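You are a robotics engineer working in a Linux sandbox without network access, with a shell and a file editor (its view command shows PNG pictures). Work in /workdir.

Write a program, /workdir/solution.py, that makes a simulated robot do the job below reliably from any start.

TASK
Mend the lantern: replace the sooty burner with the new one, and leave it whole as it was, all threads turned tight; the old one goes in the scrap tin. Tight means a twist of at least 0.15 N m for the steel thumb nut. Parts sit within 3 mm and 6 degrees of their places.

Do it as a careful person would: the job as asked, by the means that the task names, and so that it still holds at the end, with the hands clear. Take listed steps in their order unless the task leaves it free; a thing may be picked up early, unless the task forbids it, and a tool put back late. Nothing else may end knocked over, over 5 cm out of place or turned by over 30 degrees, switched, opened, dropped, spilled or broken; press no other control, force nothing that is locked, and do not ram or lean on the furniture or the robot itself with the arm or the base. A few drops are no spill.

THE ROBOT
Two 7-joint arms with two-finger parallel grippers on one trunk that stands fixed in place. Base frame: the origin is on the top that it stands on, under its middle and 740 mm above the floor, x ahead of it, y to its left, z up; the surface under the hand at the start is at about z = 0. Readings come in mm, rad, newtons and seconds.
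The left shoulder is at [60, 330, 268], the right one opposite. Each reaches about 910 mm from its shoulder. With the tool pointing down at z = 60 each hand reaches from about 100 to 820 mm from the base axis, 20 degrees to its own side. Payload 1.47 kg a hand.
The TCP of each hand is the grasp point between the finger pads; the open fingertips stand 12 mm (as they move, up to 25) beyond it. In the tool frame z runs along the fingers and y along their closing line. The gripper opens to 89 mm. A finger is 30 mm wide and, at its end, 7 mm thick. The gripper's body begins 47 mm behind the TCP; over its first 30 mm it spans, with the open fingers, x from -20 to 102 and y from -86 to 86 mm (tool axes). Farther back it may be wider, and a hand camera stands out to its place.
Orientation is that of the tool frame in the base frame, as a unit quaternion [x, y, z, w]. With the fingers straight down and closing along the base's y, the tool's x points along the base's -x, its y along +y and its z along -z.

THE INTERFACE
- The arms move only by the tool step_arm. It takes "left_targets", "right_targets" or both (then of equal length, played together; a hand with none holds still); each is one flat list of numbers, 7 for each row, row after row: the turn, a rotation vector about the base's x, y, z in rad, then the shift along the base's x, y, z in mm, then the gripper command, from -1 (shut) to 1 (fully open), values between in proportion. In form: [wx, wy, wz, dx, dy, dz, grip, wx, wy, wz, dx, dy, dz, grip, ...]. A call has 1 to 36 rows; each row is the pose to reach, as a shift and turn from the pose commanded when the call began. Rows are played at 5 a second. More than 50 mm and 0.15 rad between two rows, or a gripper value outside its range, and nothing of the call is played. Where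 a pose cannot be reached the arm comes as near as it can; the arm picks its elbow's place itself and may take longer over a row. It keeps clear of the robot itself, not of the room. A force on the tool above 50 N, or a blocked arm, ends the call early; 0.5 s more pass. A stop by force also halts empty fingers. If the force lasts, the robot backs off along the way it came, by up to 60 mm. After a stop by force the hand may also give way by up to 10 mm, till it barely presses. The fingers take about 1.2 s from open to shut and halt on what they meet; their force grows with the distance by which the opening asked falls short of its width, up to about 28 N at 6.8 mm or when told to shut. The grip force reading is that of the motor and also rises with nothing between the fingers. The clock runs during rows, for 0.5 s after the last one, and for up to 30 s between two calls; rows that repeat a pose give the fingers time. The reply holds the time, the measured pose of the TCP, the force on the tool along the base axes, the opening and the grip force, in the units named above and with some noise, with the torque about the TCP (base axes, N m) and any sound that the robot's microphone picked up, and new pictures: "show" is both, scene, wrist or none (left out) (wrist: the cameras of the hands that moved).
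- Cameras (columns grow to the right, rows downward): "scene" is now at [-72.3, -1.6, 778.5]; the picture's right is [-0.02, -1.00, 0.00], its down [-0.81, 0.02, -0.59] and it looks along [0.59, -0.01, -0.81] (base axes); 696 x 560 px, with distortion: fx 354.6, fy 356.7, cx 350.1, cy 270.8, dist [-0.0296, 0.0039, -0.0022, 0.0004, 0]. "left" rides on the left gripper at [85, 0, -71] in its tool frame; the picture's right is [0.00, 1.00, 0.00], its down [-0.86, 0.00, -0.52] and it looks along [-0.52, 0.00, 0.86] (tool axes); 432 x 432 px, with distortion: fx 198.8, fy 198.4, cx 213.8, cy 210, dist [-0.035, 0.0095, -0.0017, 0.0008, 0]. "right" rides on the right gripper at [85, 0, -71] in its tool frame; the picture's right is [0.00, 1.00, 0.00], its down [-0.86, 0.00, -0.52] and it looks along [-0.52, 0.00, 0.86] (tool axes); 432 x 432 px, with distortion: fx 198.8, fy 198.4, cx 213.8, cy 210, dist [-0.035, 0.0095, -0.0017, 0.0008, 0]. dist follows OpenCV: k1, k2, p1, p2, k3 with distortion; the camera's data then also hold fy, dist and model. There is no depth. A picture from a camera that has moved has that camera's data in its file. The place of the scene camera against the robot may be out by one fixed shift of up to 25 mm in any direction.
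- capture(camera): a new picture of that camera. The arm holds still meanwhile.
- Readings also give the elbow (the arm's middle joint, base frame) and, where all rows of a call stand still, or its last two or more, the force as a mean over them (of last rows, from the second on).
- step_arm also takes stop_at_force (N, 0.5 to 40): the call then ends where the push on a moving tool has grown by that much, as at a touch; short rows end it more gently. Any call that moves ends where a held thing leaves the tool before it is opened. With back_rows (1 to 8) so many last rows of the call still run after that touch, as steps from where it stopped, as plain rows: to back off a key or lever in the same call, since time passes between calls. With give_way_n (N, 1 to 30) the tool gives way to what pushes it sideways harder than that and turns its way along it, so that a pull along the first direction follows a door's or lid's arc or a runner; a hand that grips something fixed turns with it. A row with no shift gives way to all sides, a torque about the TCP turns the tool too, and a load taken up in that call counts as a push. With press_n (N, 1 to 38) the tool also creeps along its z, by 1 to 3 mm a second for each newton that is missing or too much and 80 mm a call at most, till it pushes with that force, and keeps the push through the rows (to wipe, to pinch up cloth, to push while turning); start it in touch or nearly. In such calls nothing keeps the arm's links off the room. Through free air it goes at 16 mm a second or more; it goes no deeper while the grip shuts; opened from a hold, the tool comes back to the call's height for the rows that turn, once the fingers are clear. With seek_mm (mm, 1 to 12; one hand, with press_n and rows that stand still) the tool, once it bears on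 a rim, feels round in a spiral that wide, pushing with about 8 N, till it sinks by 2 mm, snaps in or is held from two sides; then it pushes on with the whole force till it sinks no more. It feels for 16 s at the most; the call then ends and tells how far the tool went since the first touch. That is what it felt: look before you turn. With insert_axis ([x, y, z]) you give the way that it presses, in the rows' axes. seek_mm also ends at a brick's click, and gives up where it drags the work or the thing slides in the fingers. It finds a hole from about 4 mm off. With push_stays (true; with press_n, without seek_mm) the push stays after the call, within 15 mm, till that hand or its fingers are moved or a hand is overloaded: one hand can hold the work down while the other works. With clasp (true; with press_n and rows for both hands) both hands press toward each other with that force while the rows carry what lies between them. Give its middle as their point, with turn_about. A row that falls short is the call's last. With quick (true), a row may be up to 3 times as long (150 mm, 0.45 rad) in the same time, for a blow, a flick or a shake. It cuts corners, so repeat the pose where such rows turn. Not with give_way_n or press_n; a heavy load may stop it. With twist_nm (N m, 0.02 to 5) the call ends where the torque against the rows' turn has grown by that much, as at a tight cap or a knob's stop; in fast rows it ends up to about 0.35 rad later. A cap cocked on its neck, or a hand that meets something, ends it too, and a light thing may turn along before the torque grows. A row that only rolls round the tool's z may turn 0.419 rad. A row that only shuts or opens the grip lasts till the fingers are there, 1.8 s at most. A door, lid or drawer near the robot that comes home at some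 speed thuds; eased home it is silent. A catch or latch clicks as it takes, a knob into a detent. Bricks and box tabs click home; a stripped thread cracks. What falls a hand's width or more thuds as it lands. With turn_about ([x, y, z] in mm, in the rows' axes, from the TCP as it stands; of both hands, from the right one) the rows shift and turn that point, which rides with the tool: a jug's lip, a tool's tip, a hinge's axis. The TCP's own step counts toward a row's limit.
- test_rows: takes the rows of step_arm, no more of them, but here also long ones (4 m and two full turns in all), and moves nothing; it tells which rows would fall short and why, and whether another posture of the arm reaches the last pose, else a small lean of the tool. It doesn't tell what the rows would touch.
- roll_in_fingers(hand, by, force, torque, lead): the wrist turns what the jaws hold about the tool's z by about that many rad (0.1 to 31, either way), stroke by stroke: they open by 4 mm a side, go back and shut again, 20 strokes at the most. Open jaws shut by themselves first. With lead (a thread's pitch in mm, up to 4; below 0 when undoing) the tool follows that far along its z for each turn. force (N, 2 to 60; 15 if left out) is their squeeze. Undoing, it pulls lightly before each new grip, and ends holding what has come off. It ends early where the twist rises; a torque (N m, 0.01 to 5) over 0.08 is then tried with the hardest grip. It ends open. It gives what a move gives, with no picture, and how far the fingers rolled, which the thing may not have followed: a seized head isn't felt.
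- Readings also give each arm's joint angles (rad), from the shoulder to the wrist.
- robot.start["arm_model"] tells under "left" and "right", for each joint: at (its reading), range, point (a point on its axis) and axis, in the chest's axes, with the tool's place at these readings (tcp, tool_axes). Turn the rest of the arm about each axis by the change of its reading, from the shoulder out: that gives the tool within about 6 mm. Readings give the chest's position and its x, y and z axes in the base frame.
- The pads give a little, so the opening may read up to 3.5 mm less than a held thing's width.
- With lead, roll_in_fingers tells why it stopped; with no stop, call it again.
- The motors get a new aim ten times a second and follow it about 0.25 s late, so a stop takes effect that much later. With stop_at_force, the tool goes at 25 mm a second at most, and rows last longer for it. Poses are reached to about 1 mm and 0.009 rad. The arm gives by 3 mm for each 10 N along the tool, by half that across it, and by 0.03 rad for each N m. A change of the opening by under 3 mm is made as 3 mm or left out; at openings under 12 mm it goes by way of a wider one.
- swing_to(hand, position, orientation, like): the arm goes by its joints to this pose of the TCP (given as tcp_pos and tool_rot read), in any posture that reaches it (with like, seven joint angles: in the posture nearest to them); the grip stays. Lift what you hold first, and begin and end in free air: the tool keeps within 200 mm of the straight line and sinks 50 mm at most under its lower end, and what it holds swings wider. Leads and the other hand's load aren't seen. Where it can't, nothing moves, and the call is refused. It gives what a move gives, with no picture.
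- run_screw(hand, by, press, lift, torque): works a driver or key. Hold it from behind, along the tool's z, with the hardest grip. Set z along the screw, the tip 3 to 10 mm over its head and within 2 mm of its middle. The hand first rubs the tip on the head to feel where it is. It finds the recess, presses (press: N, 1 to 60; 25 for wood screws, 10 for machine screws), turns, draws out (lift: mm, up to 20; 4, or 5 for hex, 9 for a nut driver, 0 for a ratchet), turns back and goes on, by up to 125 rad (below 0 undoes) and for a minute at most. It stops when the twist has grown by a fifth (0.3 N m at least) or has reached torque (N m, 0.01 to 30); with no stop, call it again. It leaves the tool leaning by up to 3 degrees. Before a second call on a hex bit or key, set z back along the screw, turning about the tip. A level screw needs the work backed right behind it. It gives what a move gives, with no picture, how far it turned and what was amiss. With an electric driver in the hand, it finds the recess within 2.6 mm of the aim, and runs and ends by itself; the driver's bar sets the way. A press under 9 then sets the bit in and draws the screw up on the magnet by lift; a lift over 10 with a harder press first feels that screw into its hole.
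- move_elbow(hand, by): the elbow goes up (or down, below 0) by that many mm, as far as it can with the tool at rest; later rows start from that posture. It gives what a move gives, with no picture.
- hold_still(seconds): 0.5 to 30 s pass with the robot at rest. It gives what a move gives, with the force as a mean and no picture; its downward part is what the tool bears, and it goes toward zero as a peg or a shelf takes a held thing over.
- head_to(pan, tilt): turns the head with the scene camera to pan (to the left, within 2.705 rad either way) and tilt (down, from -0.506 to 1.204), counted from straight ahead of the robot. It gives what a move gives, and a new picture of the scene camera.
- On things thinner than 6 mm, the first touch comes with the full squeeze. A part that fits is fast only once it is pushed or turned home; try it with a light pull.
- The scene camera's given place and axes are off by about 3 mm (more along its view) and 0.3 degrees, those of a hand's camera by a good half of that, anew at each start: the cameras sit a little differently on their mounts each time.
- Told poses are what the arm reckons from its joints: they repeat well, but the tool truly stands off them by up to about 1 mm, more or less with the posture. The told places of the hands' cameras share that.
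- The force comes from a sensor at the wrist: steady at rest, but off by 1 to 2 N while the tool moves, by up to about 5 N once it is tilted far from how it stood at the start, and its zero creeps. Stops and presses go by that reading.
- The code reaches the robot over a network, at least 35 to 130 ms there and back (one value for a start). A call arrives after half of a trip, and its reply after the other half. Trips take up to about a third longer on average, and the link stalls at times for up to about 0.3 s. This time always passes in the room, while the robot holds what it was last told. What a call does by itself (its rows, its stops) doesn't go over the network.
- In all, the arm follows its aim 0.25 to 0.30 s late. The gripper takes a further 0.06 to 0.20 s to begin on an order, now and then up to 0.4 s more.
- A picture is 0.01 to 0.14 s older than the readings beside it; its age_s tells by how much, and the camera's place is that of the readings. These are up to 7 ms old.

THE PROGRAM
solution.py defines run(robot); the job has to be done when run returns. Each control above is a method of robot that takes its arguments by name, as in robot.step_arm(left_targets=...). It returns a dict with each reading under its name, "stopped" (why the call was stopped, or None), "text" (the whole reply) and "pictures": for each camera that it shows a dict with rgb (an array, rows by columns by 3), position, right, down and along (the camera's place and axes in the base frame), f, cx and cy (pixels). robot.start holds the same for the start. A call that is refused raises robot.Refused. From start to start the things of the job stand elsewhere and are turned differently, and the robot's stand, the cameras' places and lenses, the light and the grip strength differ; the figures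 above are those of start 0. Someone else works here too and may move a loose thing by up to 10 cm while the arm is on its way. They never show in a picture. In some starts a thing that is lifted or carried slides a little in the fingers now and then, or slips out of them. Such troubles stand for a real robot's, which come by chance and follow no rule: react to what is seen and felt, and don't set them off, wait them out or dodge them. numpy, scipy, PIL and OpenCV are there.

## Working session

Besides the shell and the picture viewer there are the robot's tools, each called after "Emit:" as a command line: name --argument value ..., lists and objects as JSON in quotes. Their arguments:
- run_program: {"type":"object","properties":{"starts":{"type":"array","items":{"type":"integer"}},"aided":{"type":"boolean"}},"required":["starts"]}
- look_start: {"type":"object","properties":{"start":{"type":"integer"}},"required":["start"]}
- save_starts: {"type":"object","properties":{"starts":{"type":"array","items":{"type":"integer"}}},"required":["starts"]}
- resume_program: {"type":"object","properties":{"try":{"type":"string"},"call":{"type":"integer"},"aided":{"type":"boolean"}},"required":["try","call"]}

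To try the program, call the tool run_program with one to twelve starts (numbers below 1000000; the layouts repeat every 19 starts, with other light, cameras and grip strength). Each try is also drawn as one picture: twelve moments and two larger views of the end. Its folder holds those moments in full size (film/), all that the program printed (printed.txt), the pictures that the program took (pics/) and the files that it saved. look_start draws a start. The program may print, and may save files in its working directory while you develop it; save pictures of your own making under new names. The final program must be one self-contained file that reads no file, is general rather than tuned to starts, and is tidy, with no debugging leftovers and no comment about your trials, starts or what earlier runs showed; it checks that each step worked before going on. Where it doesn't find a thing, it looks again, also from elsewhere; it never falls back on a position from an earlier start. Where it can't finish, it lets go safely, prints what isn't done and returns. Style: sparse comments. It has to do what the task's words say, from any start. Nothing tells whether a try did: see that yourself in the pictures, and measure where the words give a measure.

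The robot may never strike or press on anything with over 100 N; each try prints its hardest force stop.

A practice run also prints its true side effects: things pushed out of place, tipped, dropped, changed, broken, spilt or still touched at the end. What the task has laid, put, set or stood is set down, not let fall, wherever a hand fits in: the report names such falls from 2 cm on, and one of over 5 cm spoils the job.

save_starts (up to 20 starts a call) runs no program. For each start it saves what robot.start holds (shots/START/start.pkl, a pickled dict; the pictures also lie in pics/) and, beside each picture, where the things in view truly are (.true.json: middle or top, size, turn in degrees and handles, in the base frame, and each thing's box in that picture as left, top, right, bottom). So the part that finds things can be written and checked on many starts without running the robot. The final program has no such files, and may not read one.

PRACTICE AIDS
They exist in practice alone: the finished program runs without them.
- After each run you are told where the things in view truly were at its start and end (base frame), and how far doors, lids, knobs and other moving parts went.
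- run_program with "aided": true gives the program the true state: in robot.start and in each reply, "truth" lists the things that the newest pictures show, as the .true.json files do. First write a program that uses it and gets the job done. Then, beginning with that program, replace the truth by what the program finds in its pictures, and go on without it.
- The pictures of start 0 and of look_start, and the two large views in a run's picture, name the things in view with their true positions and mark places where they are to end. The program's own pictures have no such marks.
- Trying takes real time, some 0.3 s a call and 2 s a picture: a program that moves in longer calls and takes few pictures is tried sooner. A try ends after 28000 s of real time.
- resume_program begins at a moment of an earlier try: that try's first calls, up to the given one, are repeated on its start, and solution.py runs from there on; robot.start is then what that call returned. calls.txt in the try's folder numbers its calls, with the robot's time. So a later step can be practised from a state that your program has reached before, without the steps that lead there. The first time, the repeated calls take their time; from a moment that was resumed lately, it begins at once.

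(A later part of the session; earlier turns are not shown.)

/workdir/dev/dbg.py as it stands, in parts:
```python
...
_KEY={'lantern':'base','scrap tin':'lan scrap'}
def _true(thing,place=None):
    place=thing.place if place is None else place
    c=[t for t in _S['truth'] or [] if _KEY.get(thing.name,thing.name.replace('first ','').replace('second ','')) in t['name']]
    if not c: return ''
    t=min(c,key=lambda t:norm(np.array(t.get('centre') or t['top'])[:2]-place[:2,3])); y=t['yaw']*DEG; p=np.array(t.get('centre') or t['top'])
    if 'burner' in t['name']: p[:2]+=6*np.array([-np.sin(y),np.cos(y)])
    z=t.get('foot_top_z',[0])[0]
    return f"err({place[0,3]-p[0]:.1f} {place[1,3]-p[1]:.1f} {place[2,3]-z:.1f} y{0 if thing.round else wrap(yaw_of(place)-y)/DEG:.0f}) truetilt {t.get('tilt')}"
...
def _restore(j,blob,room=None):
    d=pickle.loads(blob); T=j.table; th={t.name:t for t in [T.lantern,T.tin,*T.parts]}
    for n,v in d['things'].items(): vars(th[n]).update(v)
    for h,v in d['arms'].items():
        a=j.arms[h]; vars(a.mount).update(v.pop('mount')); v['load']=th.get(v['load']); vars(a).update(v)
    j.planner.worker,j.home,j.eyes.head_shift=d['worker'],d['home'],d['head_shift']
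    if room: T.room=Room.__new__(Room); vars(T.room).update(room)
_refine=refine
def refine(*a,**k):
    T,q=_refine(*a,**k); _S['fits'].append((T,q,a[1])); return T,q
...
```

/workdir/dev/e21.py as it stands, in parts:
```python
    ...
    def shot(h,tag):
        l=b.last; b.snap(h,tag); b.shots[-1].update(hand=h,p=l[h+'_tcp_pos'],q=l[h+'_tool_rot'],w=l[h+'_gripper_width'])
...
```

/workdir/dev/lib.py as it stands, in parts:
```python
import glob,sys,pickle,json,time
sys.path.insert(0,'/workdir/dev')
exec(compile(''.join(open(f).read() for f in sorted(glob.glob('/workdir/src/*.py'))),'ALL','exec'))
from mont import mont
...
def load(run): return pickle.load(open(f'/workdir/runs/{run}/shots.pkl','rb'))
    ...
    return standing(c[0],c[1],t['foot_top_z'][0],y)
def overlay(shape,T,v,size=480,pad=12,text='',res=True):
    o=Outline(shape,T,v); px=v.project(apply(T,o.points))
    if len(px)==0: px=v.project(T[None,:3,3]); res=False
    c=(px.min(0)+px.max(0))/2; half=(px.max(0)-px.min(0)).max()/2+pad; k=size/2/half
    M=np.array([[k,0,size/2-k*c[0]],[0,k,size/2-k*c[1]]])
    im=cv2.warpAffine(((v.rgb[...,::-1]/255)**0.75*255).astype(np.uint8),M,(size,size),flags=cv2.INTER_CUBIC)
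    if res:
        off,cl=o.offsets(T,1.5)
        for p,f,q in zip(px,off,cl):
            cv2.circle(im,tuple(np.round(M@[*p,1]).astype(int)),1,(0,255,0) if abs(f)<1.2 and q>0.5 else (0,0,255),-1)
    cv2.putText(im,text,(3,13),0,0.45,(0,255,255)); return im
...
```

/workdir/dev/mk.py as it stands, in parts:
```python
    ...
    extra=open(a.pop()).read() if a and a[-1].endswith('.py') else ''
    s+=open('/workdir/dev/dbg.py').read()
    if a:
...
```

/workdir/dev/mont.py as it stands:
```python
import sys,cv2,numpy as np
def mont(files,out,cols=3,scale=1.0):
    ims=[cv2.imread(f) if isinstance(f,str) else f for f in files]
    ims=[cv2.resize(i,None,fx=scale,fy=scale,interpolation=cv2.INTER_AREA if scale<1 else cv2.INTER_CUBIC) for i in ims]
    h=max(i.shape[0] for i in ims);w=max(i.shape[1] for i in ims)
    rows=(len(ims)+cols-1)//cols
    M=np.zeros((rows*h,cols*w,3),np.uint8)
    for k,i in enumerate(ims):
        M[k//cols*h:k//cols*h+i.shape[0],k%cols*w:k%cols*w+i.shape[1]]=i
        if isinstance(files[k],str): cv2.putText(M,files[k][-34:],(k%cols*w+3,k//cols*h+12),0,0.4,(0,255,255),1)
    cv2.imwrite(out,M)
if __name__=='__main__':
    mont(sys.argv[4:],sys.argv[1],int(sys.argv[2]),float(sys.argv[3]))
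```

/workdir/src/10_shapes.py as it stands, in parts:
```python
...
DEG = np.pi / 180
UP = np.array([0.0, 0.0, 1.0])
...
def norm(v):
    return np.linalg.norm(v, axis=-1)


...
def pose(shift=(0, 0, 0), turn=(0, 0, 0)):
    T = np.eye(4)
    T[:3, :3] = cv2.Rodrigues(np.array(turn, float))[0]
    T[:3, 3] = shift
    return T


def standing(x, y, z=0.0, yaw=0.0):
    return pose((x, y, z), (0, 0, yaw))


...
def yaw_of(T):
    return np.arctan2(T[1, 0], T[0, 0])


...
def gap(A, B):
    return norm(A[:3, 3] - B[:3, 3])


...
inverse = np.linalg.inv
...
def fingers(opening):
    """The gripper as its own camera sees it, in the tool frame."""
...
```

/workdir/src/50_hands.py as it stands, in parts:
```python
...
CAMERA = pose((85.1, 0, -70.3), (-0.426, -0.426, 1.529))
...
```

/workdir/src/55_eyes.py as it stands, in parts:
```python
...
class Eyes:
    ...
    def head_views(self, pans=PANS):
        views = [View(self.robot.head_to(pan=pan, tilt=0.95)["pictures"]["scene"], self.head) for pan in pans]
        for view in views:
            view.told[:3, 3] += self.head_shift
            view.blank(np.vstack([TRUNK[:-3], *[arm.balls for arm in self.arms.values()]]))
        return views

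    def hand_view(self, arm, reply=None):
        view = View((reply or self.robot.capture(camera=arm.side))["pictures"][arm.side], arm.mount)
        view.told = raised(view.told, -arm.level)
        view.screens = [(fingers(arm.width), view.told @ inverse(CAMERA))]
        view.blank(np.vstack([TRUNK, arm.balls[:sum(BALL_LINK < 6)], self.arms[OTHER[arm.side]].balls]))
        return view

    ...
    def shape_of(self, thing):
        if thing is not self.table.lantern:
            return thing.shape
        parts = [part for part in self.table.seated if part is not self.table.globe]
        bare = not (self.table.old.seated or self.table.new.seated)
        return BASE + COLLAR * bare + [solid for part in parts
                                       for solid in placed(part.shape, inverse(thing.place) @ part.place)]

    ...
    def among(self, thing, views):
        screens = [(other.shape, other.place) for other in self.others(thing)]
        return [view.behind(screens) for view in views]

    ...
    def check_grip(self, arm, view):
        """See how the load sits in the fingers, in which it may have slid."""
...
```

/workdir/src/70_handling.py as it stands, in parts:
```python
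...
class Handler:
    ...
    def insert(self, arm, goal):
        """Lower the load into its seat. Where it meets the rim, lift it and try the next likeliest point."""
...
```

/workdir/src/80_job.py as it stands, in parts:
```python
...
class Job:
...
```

```bash
cd /workdir && cat > dev/rec.py <<'E'
# offline replay of recorded shots
import glob,sys,pickle,time,os,types
sys.path.insert(0,'/workdir/dev'); os.chdir('/tmp')
exec(compile(''.join(open(f).read() for f in sorted(glob.glob('/workdir/src/*.py')))+open('/workdir/dev/dbg.py').read().split("_refine=refine")[0],'ALL','exec'))
print=builtins.print
from mont import mont
np.set_printoptions(suppress=True,precision=2,linewidth=170)
src=open('/workdir/dev/lib.py').read(); exec(src[src.index('def overlay'):src.index('def fmt')])
class Rec:
    def __init__(s,run):
        s.name=run; s.d=pickle.load(open(f'/workdir/runs/{run}/rec.pkl','rb')); s.shots=s.d['shots']
        s.job=Job(types.SimpleNamespace(start=s.d['start'])); s.T=s.job.table; s.eyes=s.job.eyes
    def at(s,shot):
        if isinstance(shot,int): shot=[x for x in s.shots if x['n']==shot][0]
        _restore(s.job,shot['state'],s.d['room']); _S['truth']=shot['truth']
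        if shot['side']=='scene':
            s.eyes.robot.head_to=lambda **k:dict(pictures=dict(scene=shot['pic'])); return None,s.eyes.head_views((0,))[0]
        arm=s.job.arms[shot['side']]; return arm,s.view(arm,shot)
    def view(s,arm,shot): return s.eyes.hand_view(arm,dict(pictures={arm.side:shot['pic']}))
def true(thing,truth=None,near=None):
    near=thing.place if near is None else near
    c=[t for t in truth or _S['truth'] or [] if _KEY.get(thing.name,thing.name.replace('first ','').replace('second ','')) in t['name']]
    if not c: return None
    t=min(c,key=lambda t:norm(np.array(t.get('centre') or t['top'])-near[:3,3])); y=t['yaw']*DEG; p=np.array(t.get('centre') or t['top'])
    if 'burner' in t['name']: p[:2]+=6*np.array([-np.sin(y),np.cos(y)])
    return standing(*p[:2],t.get('foot_top_z',[0])[0],y)
E
cat > dev/r1.py <<'E'
from rec import *
def lean(v,d):
    tcp=(v.told@inverse(CAMERA))[:3,3]; v.told=pose(tcp,d)@pose(-tcp)@v.told; return v
for run in sys.argv[1:]:
    R=Rec(run); T=R.T; L=T.lantern; D={}
    hand=[s for s in R.shots if s['side']!='scene']
    for k,s in enumerate(hand):
        arm,v=R.at(s)
        if arm.calibrated and arm.side not in D:
            vs=[R.view(arm,x) for x in hand[k-3:k]]
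            for w in vs: w.screens=[(fingers(89),w.screens[0][1])]
            P,q=refine(R.eyes.shape_of(L),L.place,vs,(50,50,1.5,.01,.01,1)); d=np.cross(P[:3,2],UP); D[arm.side]=d
            print(run,arm.side,'lean',d/DEG,round(q,2),'z',P[2,3].round(2))
        th=arm.load
        if th and gap(standing(*th.place[:2,3]),standing(*L.place[:2,3]))<100 and arm.side in D:
            first=th.place[2,3]-th.seat[2,3]>30
            if first: cnt=0
            cnt+=1
            if cnt>3: continue
            tl=true(L); tt=true(th); out=f'  {s["n"]} {th.name[:6]:6} z{th.place[2,3]:4.0f}'
            if tl is None or tt is None: continue
            R.eyes.check_grip(arm,v); eh=(th.place-tt)[:2,3]; out+=f' hand{eh.round(1)}'
            pt=th.seat@pose((0,0,th.depth)); prior=standing(*L.place[:2,3],0,yaw_of(tl))
            for name,d,tilt in (('M1',0*UP,0),('tilt',0*UP,0.005),('lean',D[arm.side],0),('lean+t',D[arm.side],0.002)):
                w=R.eyes.among(L,[lean(R.view(arm,s),d)])
                P,q=refine(R.eyes.shape_of(L),prior,w,(3,3,0,tilt,tilt,0.01))
                e=eh+np.cross(d,(th.place-arm.tool)[:3,3])[:2]-(P@pt-tl@pt)[:2,3]; out+=f' {name} {e[0]:4.1f} {e[1]:4.1f} |'
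            print(out,round(q,2))
E
python dev/r1.py 025_start17 025_start11 025_start3 025_start0
```

```text
025_start17 right lean [ 0.06  0.04 -0.  ] 0.79 z -0.01
  322 new bu z 197 hand[-0.6  0.5] M1 -0.4  0.4 | tilt -0.3  0.3 | lean -0.2  0.2 | lean+t -0.2  0.1 | 0.88
  345 globe  z  96 hand[ 0.3 -0.4] M1  1.1 -0.7 | tilt  1.1 -0.6 | lean  1.1 -0.8 | lean+t  1.1 -0.8 | 0.67
  351 globe  z  60 hand[-0.3 -0.3] M1  0.7 -0.4 | tilt  0.8 -0.3 | lean  0.7 -0.3 | lean+t  0.8 -0.3 | 0.67
  371 hood   z 196 hand[0.3 0.4] M1  0.2  0.0 | tilt  0.3  0.0 | lean  0.3 -0.2 | lean+t  0.3 -0.2 | 0.76
  393 first  z 226 hand[-1.2  0. ] M1 -0.9 -0.7 | tilt -1.1 -0.7 | lean -0.9 -0.8 | lean+t -0.9 -0.8 | 0.77
  398 first  z 170 hand[-0.4 -0.5] M1 -0.7 -1.0 | tilt -0.8 -1.0 | lean -0.7 -1.0 | lean+t -0.7 -1.0 | 0.79
  512 second z 226 hand[-0.8  0.8] M1 -0.2  0.3 | tilt -0.2  0.3 | lean -0.1  0.2 | lean+t -0.1  0.2 | 0.8
025_start11 left lean [-0.12  0.07  0.  ] 0.72 z -0.04
025_start11 right lean [-0.09  0.05  0.  ] 0.83 z -0.29
  325 new bu z 196 hand[ 0.6 -0.3] M1 -0.3 -1.0 | tilt -0.3 -1.0 | lean -0.1 -0.8 | lean+t -0.1 -0.8 | 0.89
  331 new bu z  50 hand[ 0.4 -0.9] M1 -0.7 -1.3 | tilt -0.7 -1.2 | lean -0.8 -1.3 | lean+t -0.7 -1.2 | 0.61
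  335 new bu z  49 hand[-0.1 -0.6] M1 -0.9 -1.1 | tilt -0.9 -1.0 | lean -1.0 -1.1 | lean+t -1.0 -1.0 | 0.61
  394 globe  z  97 hand[0.3 2. ] M1 -1.4  2.1 | tilt -1.3  2.0 | lean -1.4  2.2 | lean+t -1.3  2.2 | 0.61
  400 globe  z  60 hand[-0.5  0.4] M1 -1.6  0.9 | tilt -1.8  0.9 | lean -1.6  0.9 | lean+t -1.7  0.9 | 0.64
  421 hood   z 196 hand[0.8 0.4] M1 -1.5  1.6 | tilt -1.3  1.8 | lean -1.2  2.0 | lean+t -1.2  2.0 | 0.77
  426 hood   z 164 hand[0.8 0.4] M1 -1.4  1.5 | tilt -1.4  1.6 | lean -1.3  1.8 | lean+t -1.3  1.9 | 0.76
  430 hood   z 165 hand[ 0.9 -0.2] M1 -1.2  0.9 | tilt -1.2  0.9 | lean -1.1  1.2 | lean+t -1.1  1.2 | 0.76
  505 hood   z 197 hand[1.4 0.2] M1 -0.7  1.4 | tilt -0.6  1.6 | lean -0.5  1.8 | lean+t -0.5  1.8 | 0.76
  510 hood   z 164 hand[0.4 0.5] M1 -1.6  1.8 | tilt -1.6  1.8 | lean -1.4  2.1 | lean+t -1.4  2.1 | 0.76
  531 first  z 226 hand[0.1 1.4] M1 -2.2  1.9 | tilt -2.2  2.0 | lean -2.1  2.1 | lean+t -2.1  2.1 | 0.73
  536 first  z 170 hand[0.3 1.3] M1 -1.7  2.4 | tilt -1.7  2.6 | lean -1.7  2.5 | lean+t -1.7  2.5 | 0.7
  540 first  z 171 hand[-0.   1.8] M1 -1.9  2.7 | tilt -1.8  2.9 | lean -1.8  2.8 | lean+t -1.8  2.8 | 0.7
  615 first  z 226 hand[-0.1  0.5] M1 -2.5  1.3 | tilt -2.5  1.5 | lean -2.4  1.5 | lean+t -2.3  1.6 | 0.72
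  620 first  z 171 hand[0.4 0.7] M1 -1.3  1.6 | tilt -1.3  1.7 | lean -1.3  1.6 | lean+t -1.3  1.7 | 0.7
  624 first  z 170 hand[0.6 1.3] M1 -1.3  2.1 | tilt -1.3  2.3 | lean -1.2  2.2 | lean+t -1.2  2.2 | 0.69
  699 first  z 226 hand[0.4 0.6] M1 -2.0  1.4 | tilt -2.0  1.5 | lean -1.9  1.6 | lean+t -1.9  1.6 | 0.7
  704 first  z 171 hand[0.1 0.7] M1 -1.8  1.7 | tilt -1.7  1.8 | lean -1.7  1.7 | lean+t -1.7  1.8 | 0.69
  708 first  z 170 hand[0.4 1.4] M1 -1.5  2.3 | tilt -1.5  2.5 | lean -1.4  2.4 | lean+t -1.4  2.4 | 0.7
  862 second z 226 hand[-0.8 -1.3] M1 -1.6  0.6 | tilt -1.5  0.8 | lean -1.5  0.8 | lean+t -1.5  0.8 | 0.69
  867 second z 171 hand[-0.1 -1.7] M1 -1.0  0.6 | tilt -0.8  0.8 | lean -0.9  0.6 | lean+t -0.8  0.7 | 0.62
  871 second z 171 hand[-0.5 -1.6] M1 -1.3  0.8 | tilt -1.2  0.9 | lean -1.2  0.8 | lean+t -1.2  0.9 | 0.64
025_start3 left lean [ 0.04  0.22 -0.  ] 0.71 z 0.06
  333 new bu z 196 hand[0.3 0.5] M1 -1.1  0.7 | tilt -1.1  0.7 | lean -0.5  0.6 | lean+t -0.5  0.6 | 0.88
  339 new bu z  50 hand[-0.3  0.4] M1 -0.8  0.7 | tilt -0.8  0.6 | lean -0.8  0.7 | lean+t -0.8  0.6 | 0.62
  343 new bu z  49 hand[-0.4  0.6] M1 -0.7  0.9 | tilt -0.7  0.9 | lean -0.6  0.9 | lean+t -0.7  0.9 | 0.53
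  403 globe  z  96 hand[0.2 0.6] M1 -0.2  0.9 | tilt -0.2  0.9 | lean -0.2  1.0 | lean+t -0.2  1.0 | 0.69
  427 hood   z 197 hand[ 0.8 -0.5] M1 -0.4  0.4 | tilt -0.4  0.3 | lean  0.2  0.2 | lean+t  0.2  0.2 | 0.73
  447 first  z 226 hand[-0.5  0.1] M1 -1.7  0.3 | tilt -1.7  0.3 | lean -1.4  0.3 | lean+t -1.4  0.3 | 0.79
  452 first  z 171 hand[ 0.1 -0.2] M1 -1.3  0.5 | tilt -1.3  0.5 | lean -1.2  0.5 | lean+t -1.2  0.5 | 0.75
  456 first  z 170 hand[-0.   0.1] M1 -1.3  0.6 | tilt -1.2  0.5 | lean -1.1  0.5 | lean+t -1.2  0.5 | 0.78
025_start0 left lean [ 0.06  0.01 -0.  ] 0.77 z 0.0
  307 new bu z 196 hand[ 0.5 -0.6] M1 -0.5 -1.4 | tilt -0.5 -1.4 | lean -0.5 -1.6 | lean+t -0.5 -1.6 | 0.86
  313 new bu z  49 hand[ 1.  -0.2] M1  0.4 -0.8 | tilt  0.3 -0.7 | lean  0.4 -0.9 | lean+t  0.4 -0.7 | 0.56
  317 new bu z  50 hand[ 0.2 -0.1] M1 -0.6 -0.6 | tilt -0.5 -0.5 | lean -0.6 -0.6 | lean+t -0.5 -0.6 | 0.34
  353 globe  z  96 hand[ 0.2 -0.1] M1 -0.3 -0.4 | tilt -0.4 -0.4 | lean -0.3 -0.5 | lean+t -0.3 -0.5 | 0.79
  359 globe  z  61 hand[-1.  -0.4] M1 -1.6 -0.4 | tilt -1.6 -0.4 | lean -1.6 -0.4 | lean+t -1.6 -0.4 | 0.69
  380 hood   z 196 hand[0.2 0. ] M1 -1.2 -0.6 | tilt -1.1 -0.6 | lean -1.1 -0.8 | lean+t -1.1 -0.8 | 0.73
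  385 hood   z 165 hand[-0.   0.1] M1 -1.4 -0.8 | tilt -1.4 -0.9 | lean -1.4 -1.0 | lean+t -1.4 -1.0 | 0.73
  389 hood   z 165 hand[-0.2  0.2] M1 -1.5 -0.6 | tilt -1.5 -0.9 | lean -1.4 -0.8 | lean+t -1.4 -0.8 | 0.75
  414 first  z 226 hand[ 0.7 -0.6] M1 -0.2 -2.6 | tilt -0.3 -2.6 | lean -0.2 -2.7 | lean+t -0.2 -2.7 | 0.71
  419 first  z 170 hand[ 0.6 -0.5] M1 -0.6 -2.6 | tilt -0.7 -2.5 | lean -0.6 -2.6 | lean+t -0.7 -2.6 | 0.68
  423 first  z 171 hand[ 0.3 -1.1] M1 -0.9 -3.0 | tilt -1.1 -2.9 | lean -0.9 -3.1 | lean+t -1.0 -3.0 | 0.69
```

```bash
cd /workdir && wc -l src/* dev/*.py && ls runs | tail -12
```

```text
   183 src/10_shapes.py
   104 src/15_arms.py
   238 src/20_sight.py
   113 src/30_room.py
    98 src/40_things.py
   103 src/50_hands.py
   142 src/55_eyes.py
   248 src/60_planner.py
   262 src/70_handling.py
   151 src/80_job.py
    54 dev/ba.py
    89 dev/base.py
    87 dev/dbg.py
    21 dev/e1.py
    37 dev/e10.py
    18 dev/e11.py
    30 dev/e12.py
    37 dev/e13.py
    23 dev/e14.py
    32 dev/e15.py
    53 dev/e16.py
    44 dev/e17.py
    26 dev/e18.py
    42 dev/e19.py
    24 dev/e2.py
    27 dev/e20.py
    20 dev/e21.py
     5 dev/e22.py
    30 dev/e3.py
    19 dev/e4.py
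    18 dev/e5.py
    32 dev/e6.py
    20 dev/e7.py
    24 dev/e8.py
    60 dev/e9.py
    40 dev/fake.py
    50 dev/k0.py
     7 dev/k1.py
    36 dev/lib.py
    13 dev/mk.py
    13 dev/mont.py
    52 dev/p0.py
    19 dev/p1.py
    28 dev/r1.py
    26 dev/rec.py
    20 dev/t0.py
    13 dev/t1.py
    14 dev/t2.py
    18 dev/t3.py
    12 dev/t4.py
    16 dev/v1.py
    12 dev/v2.py
    22 dev/v3.py
     9 dev/v4.py
     8 dev/v5.py
    56 dev/v6.py
     9 dev/v7.py
    59 dev/v8.py
    31 dev/vis.py
  3097 total
024_start11
024_start12
024_start13
024_start14
024_start15
024_start16
024_start17
024_start18
025_start0
025_start11
025_start17
025_start3
```

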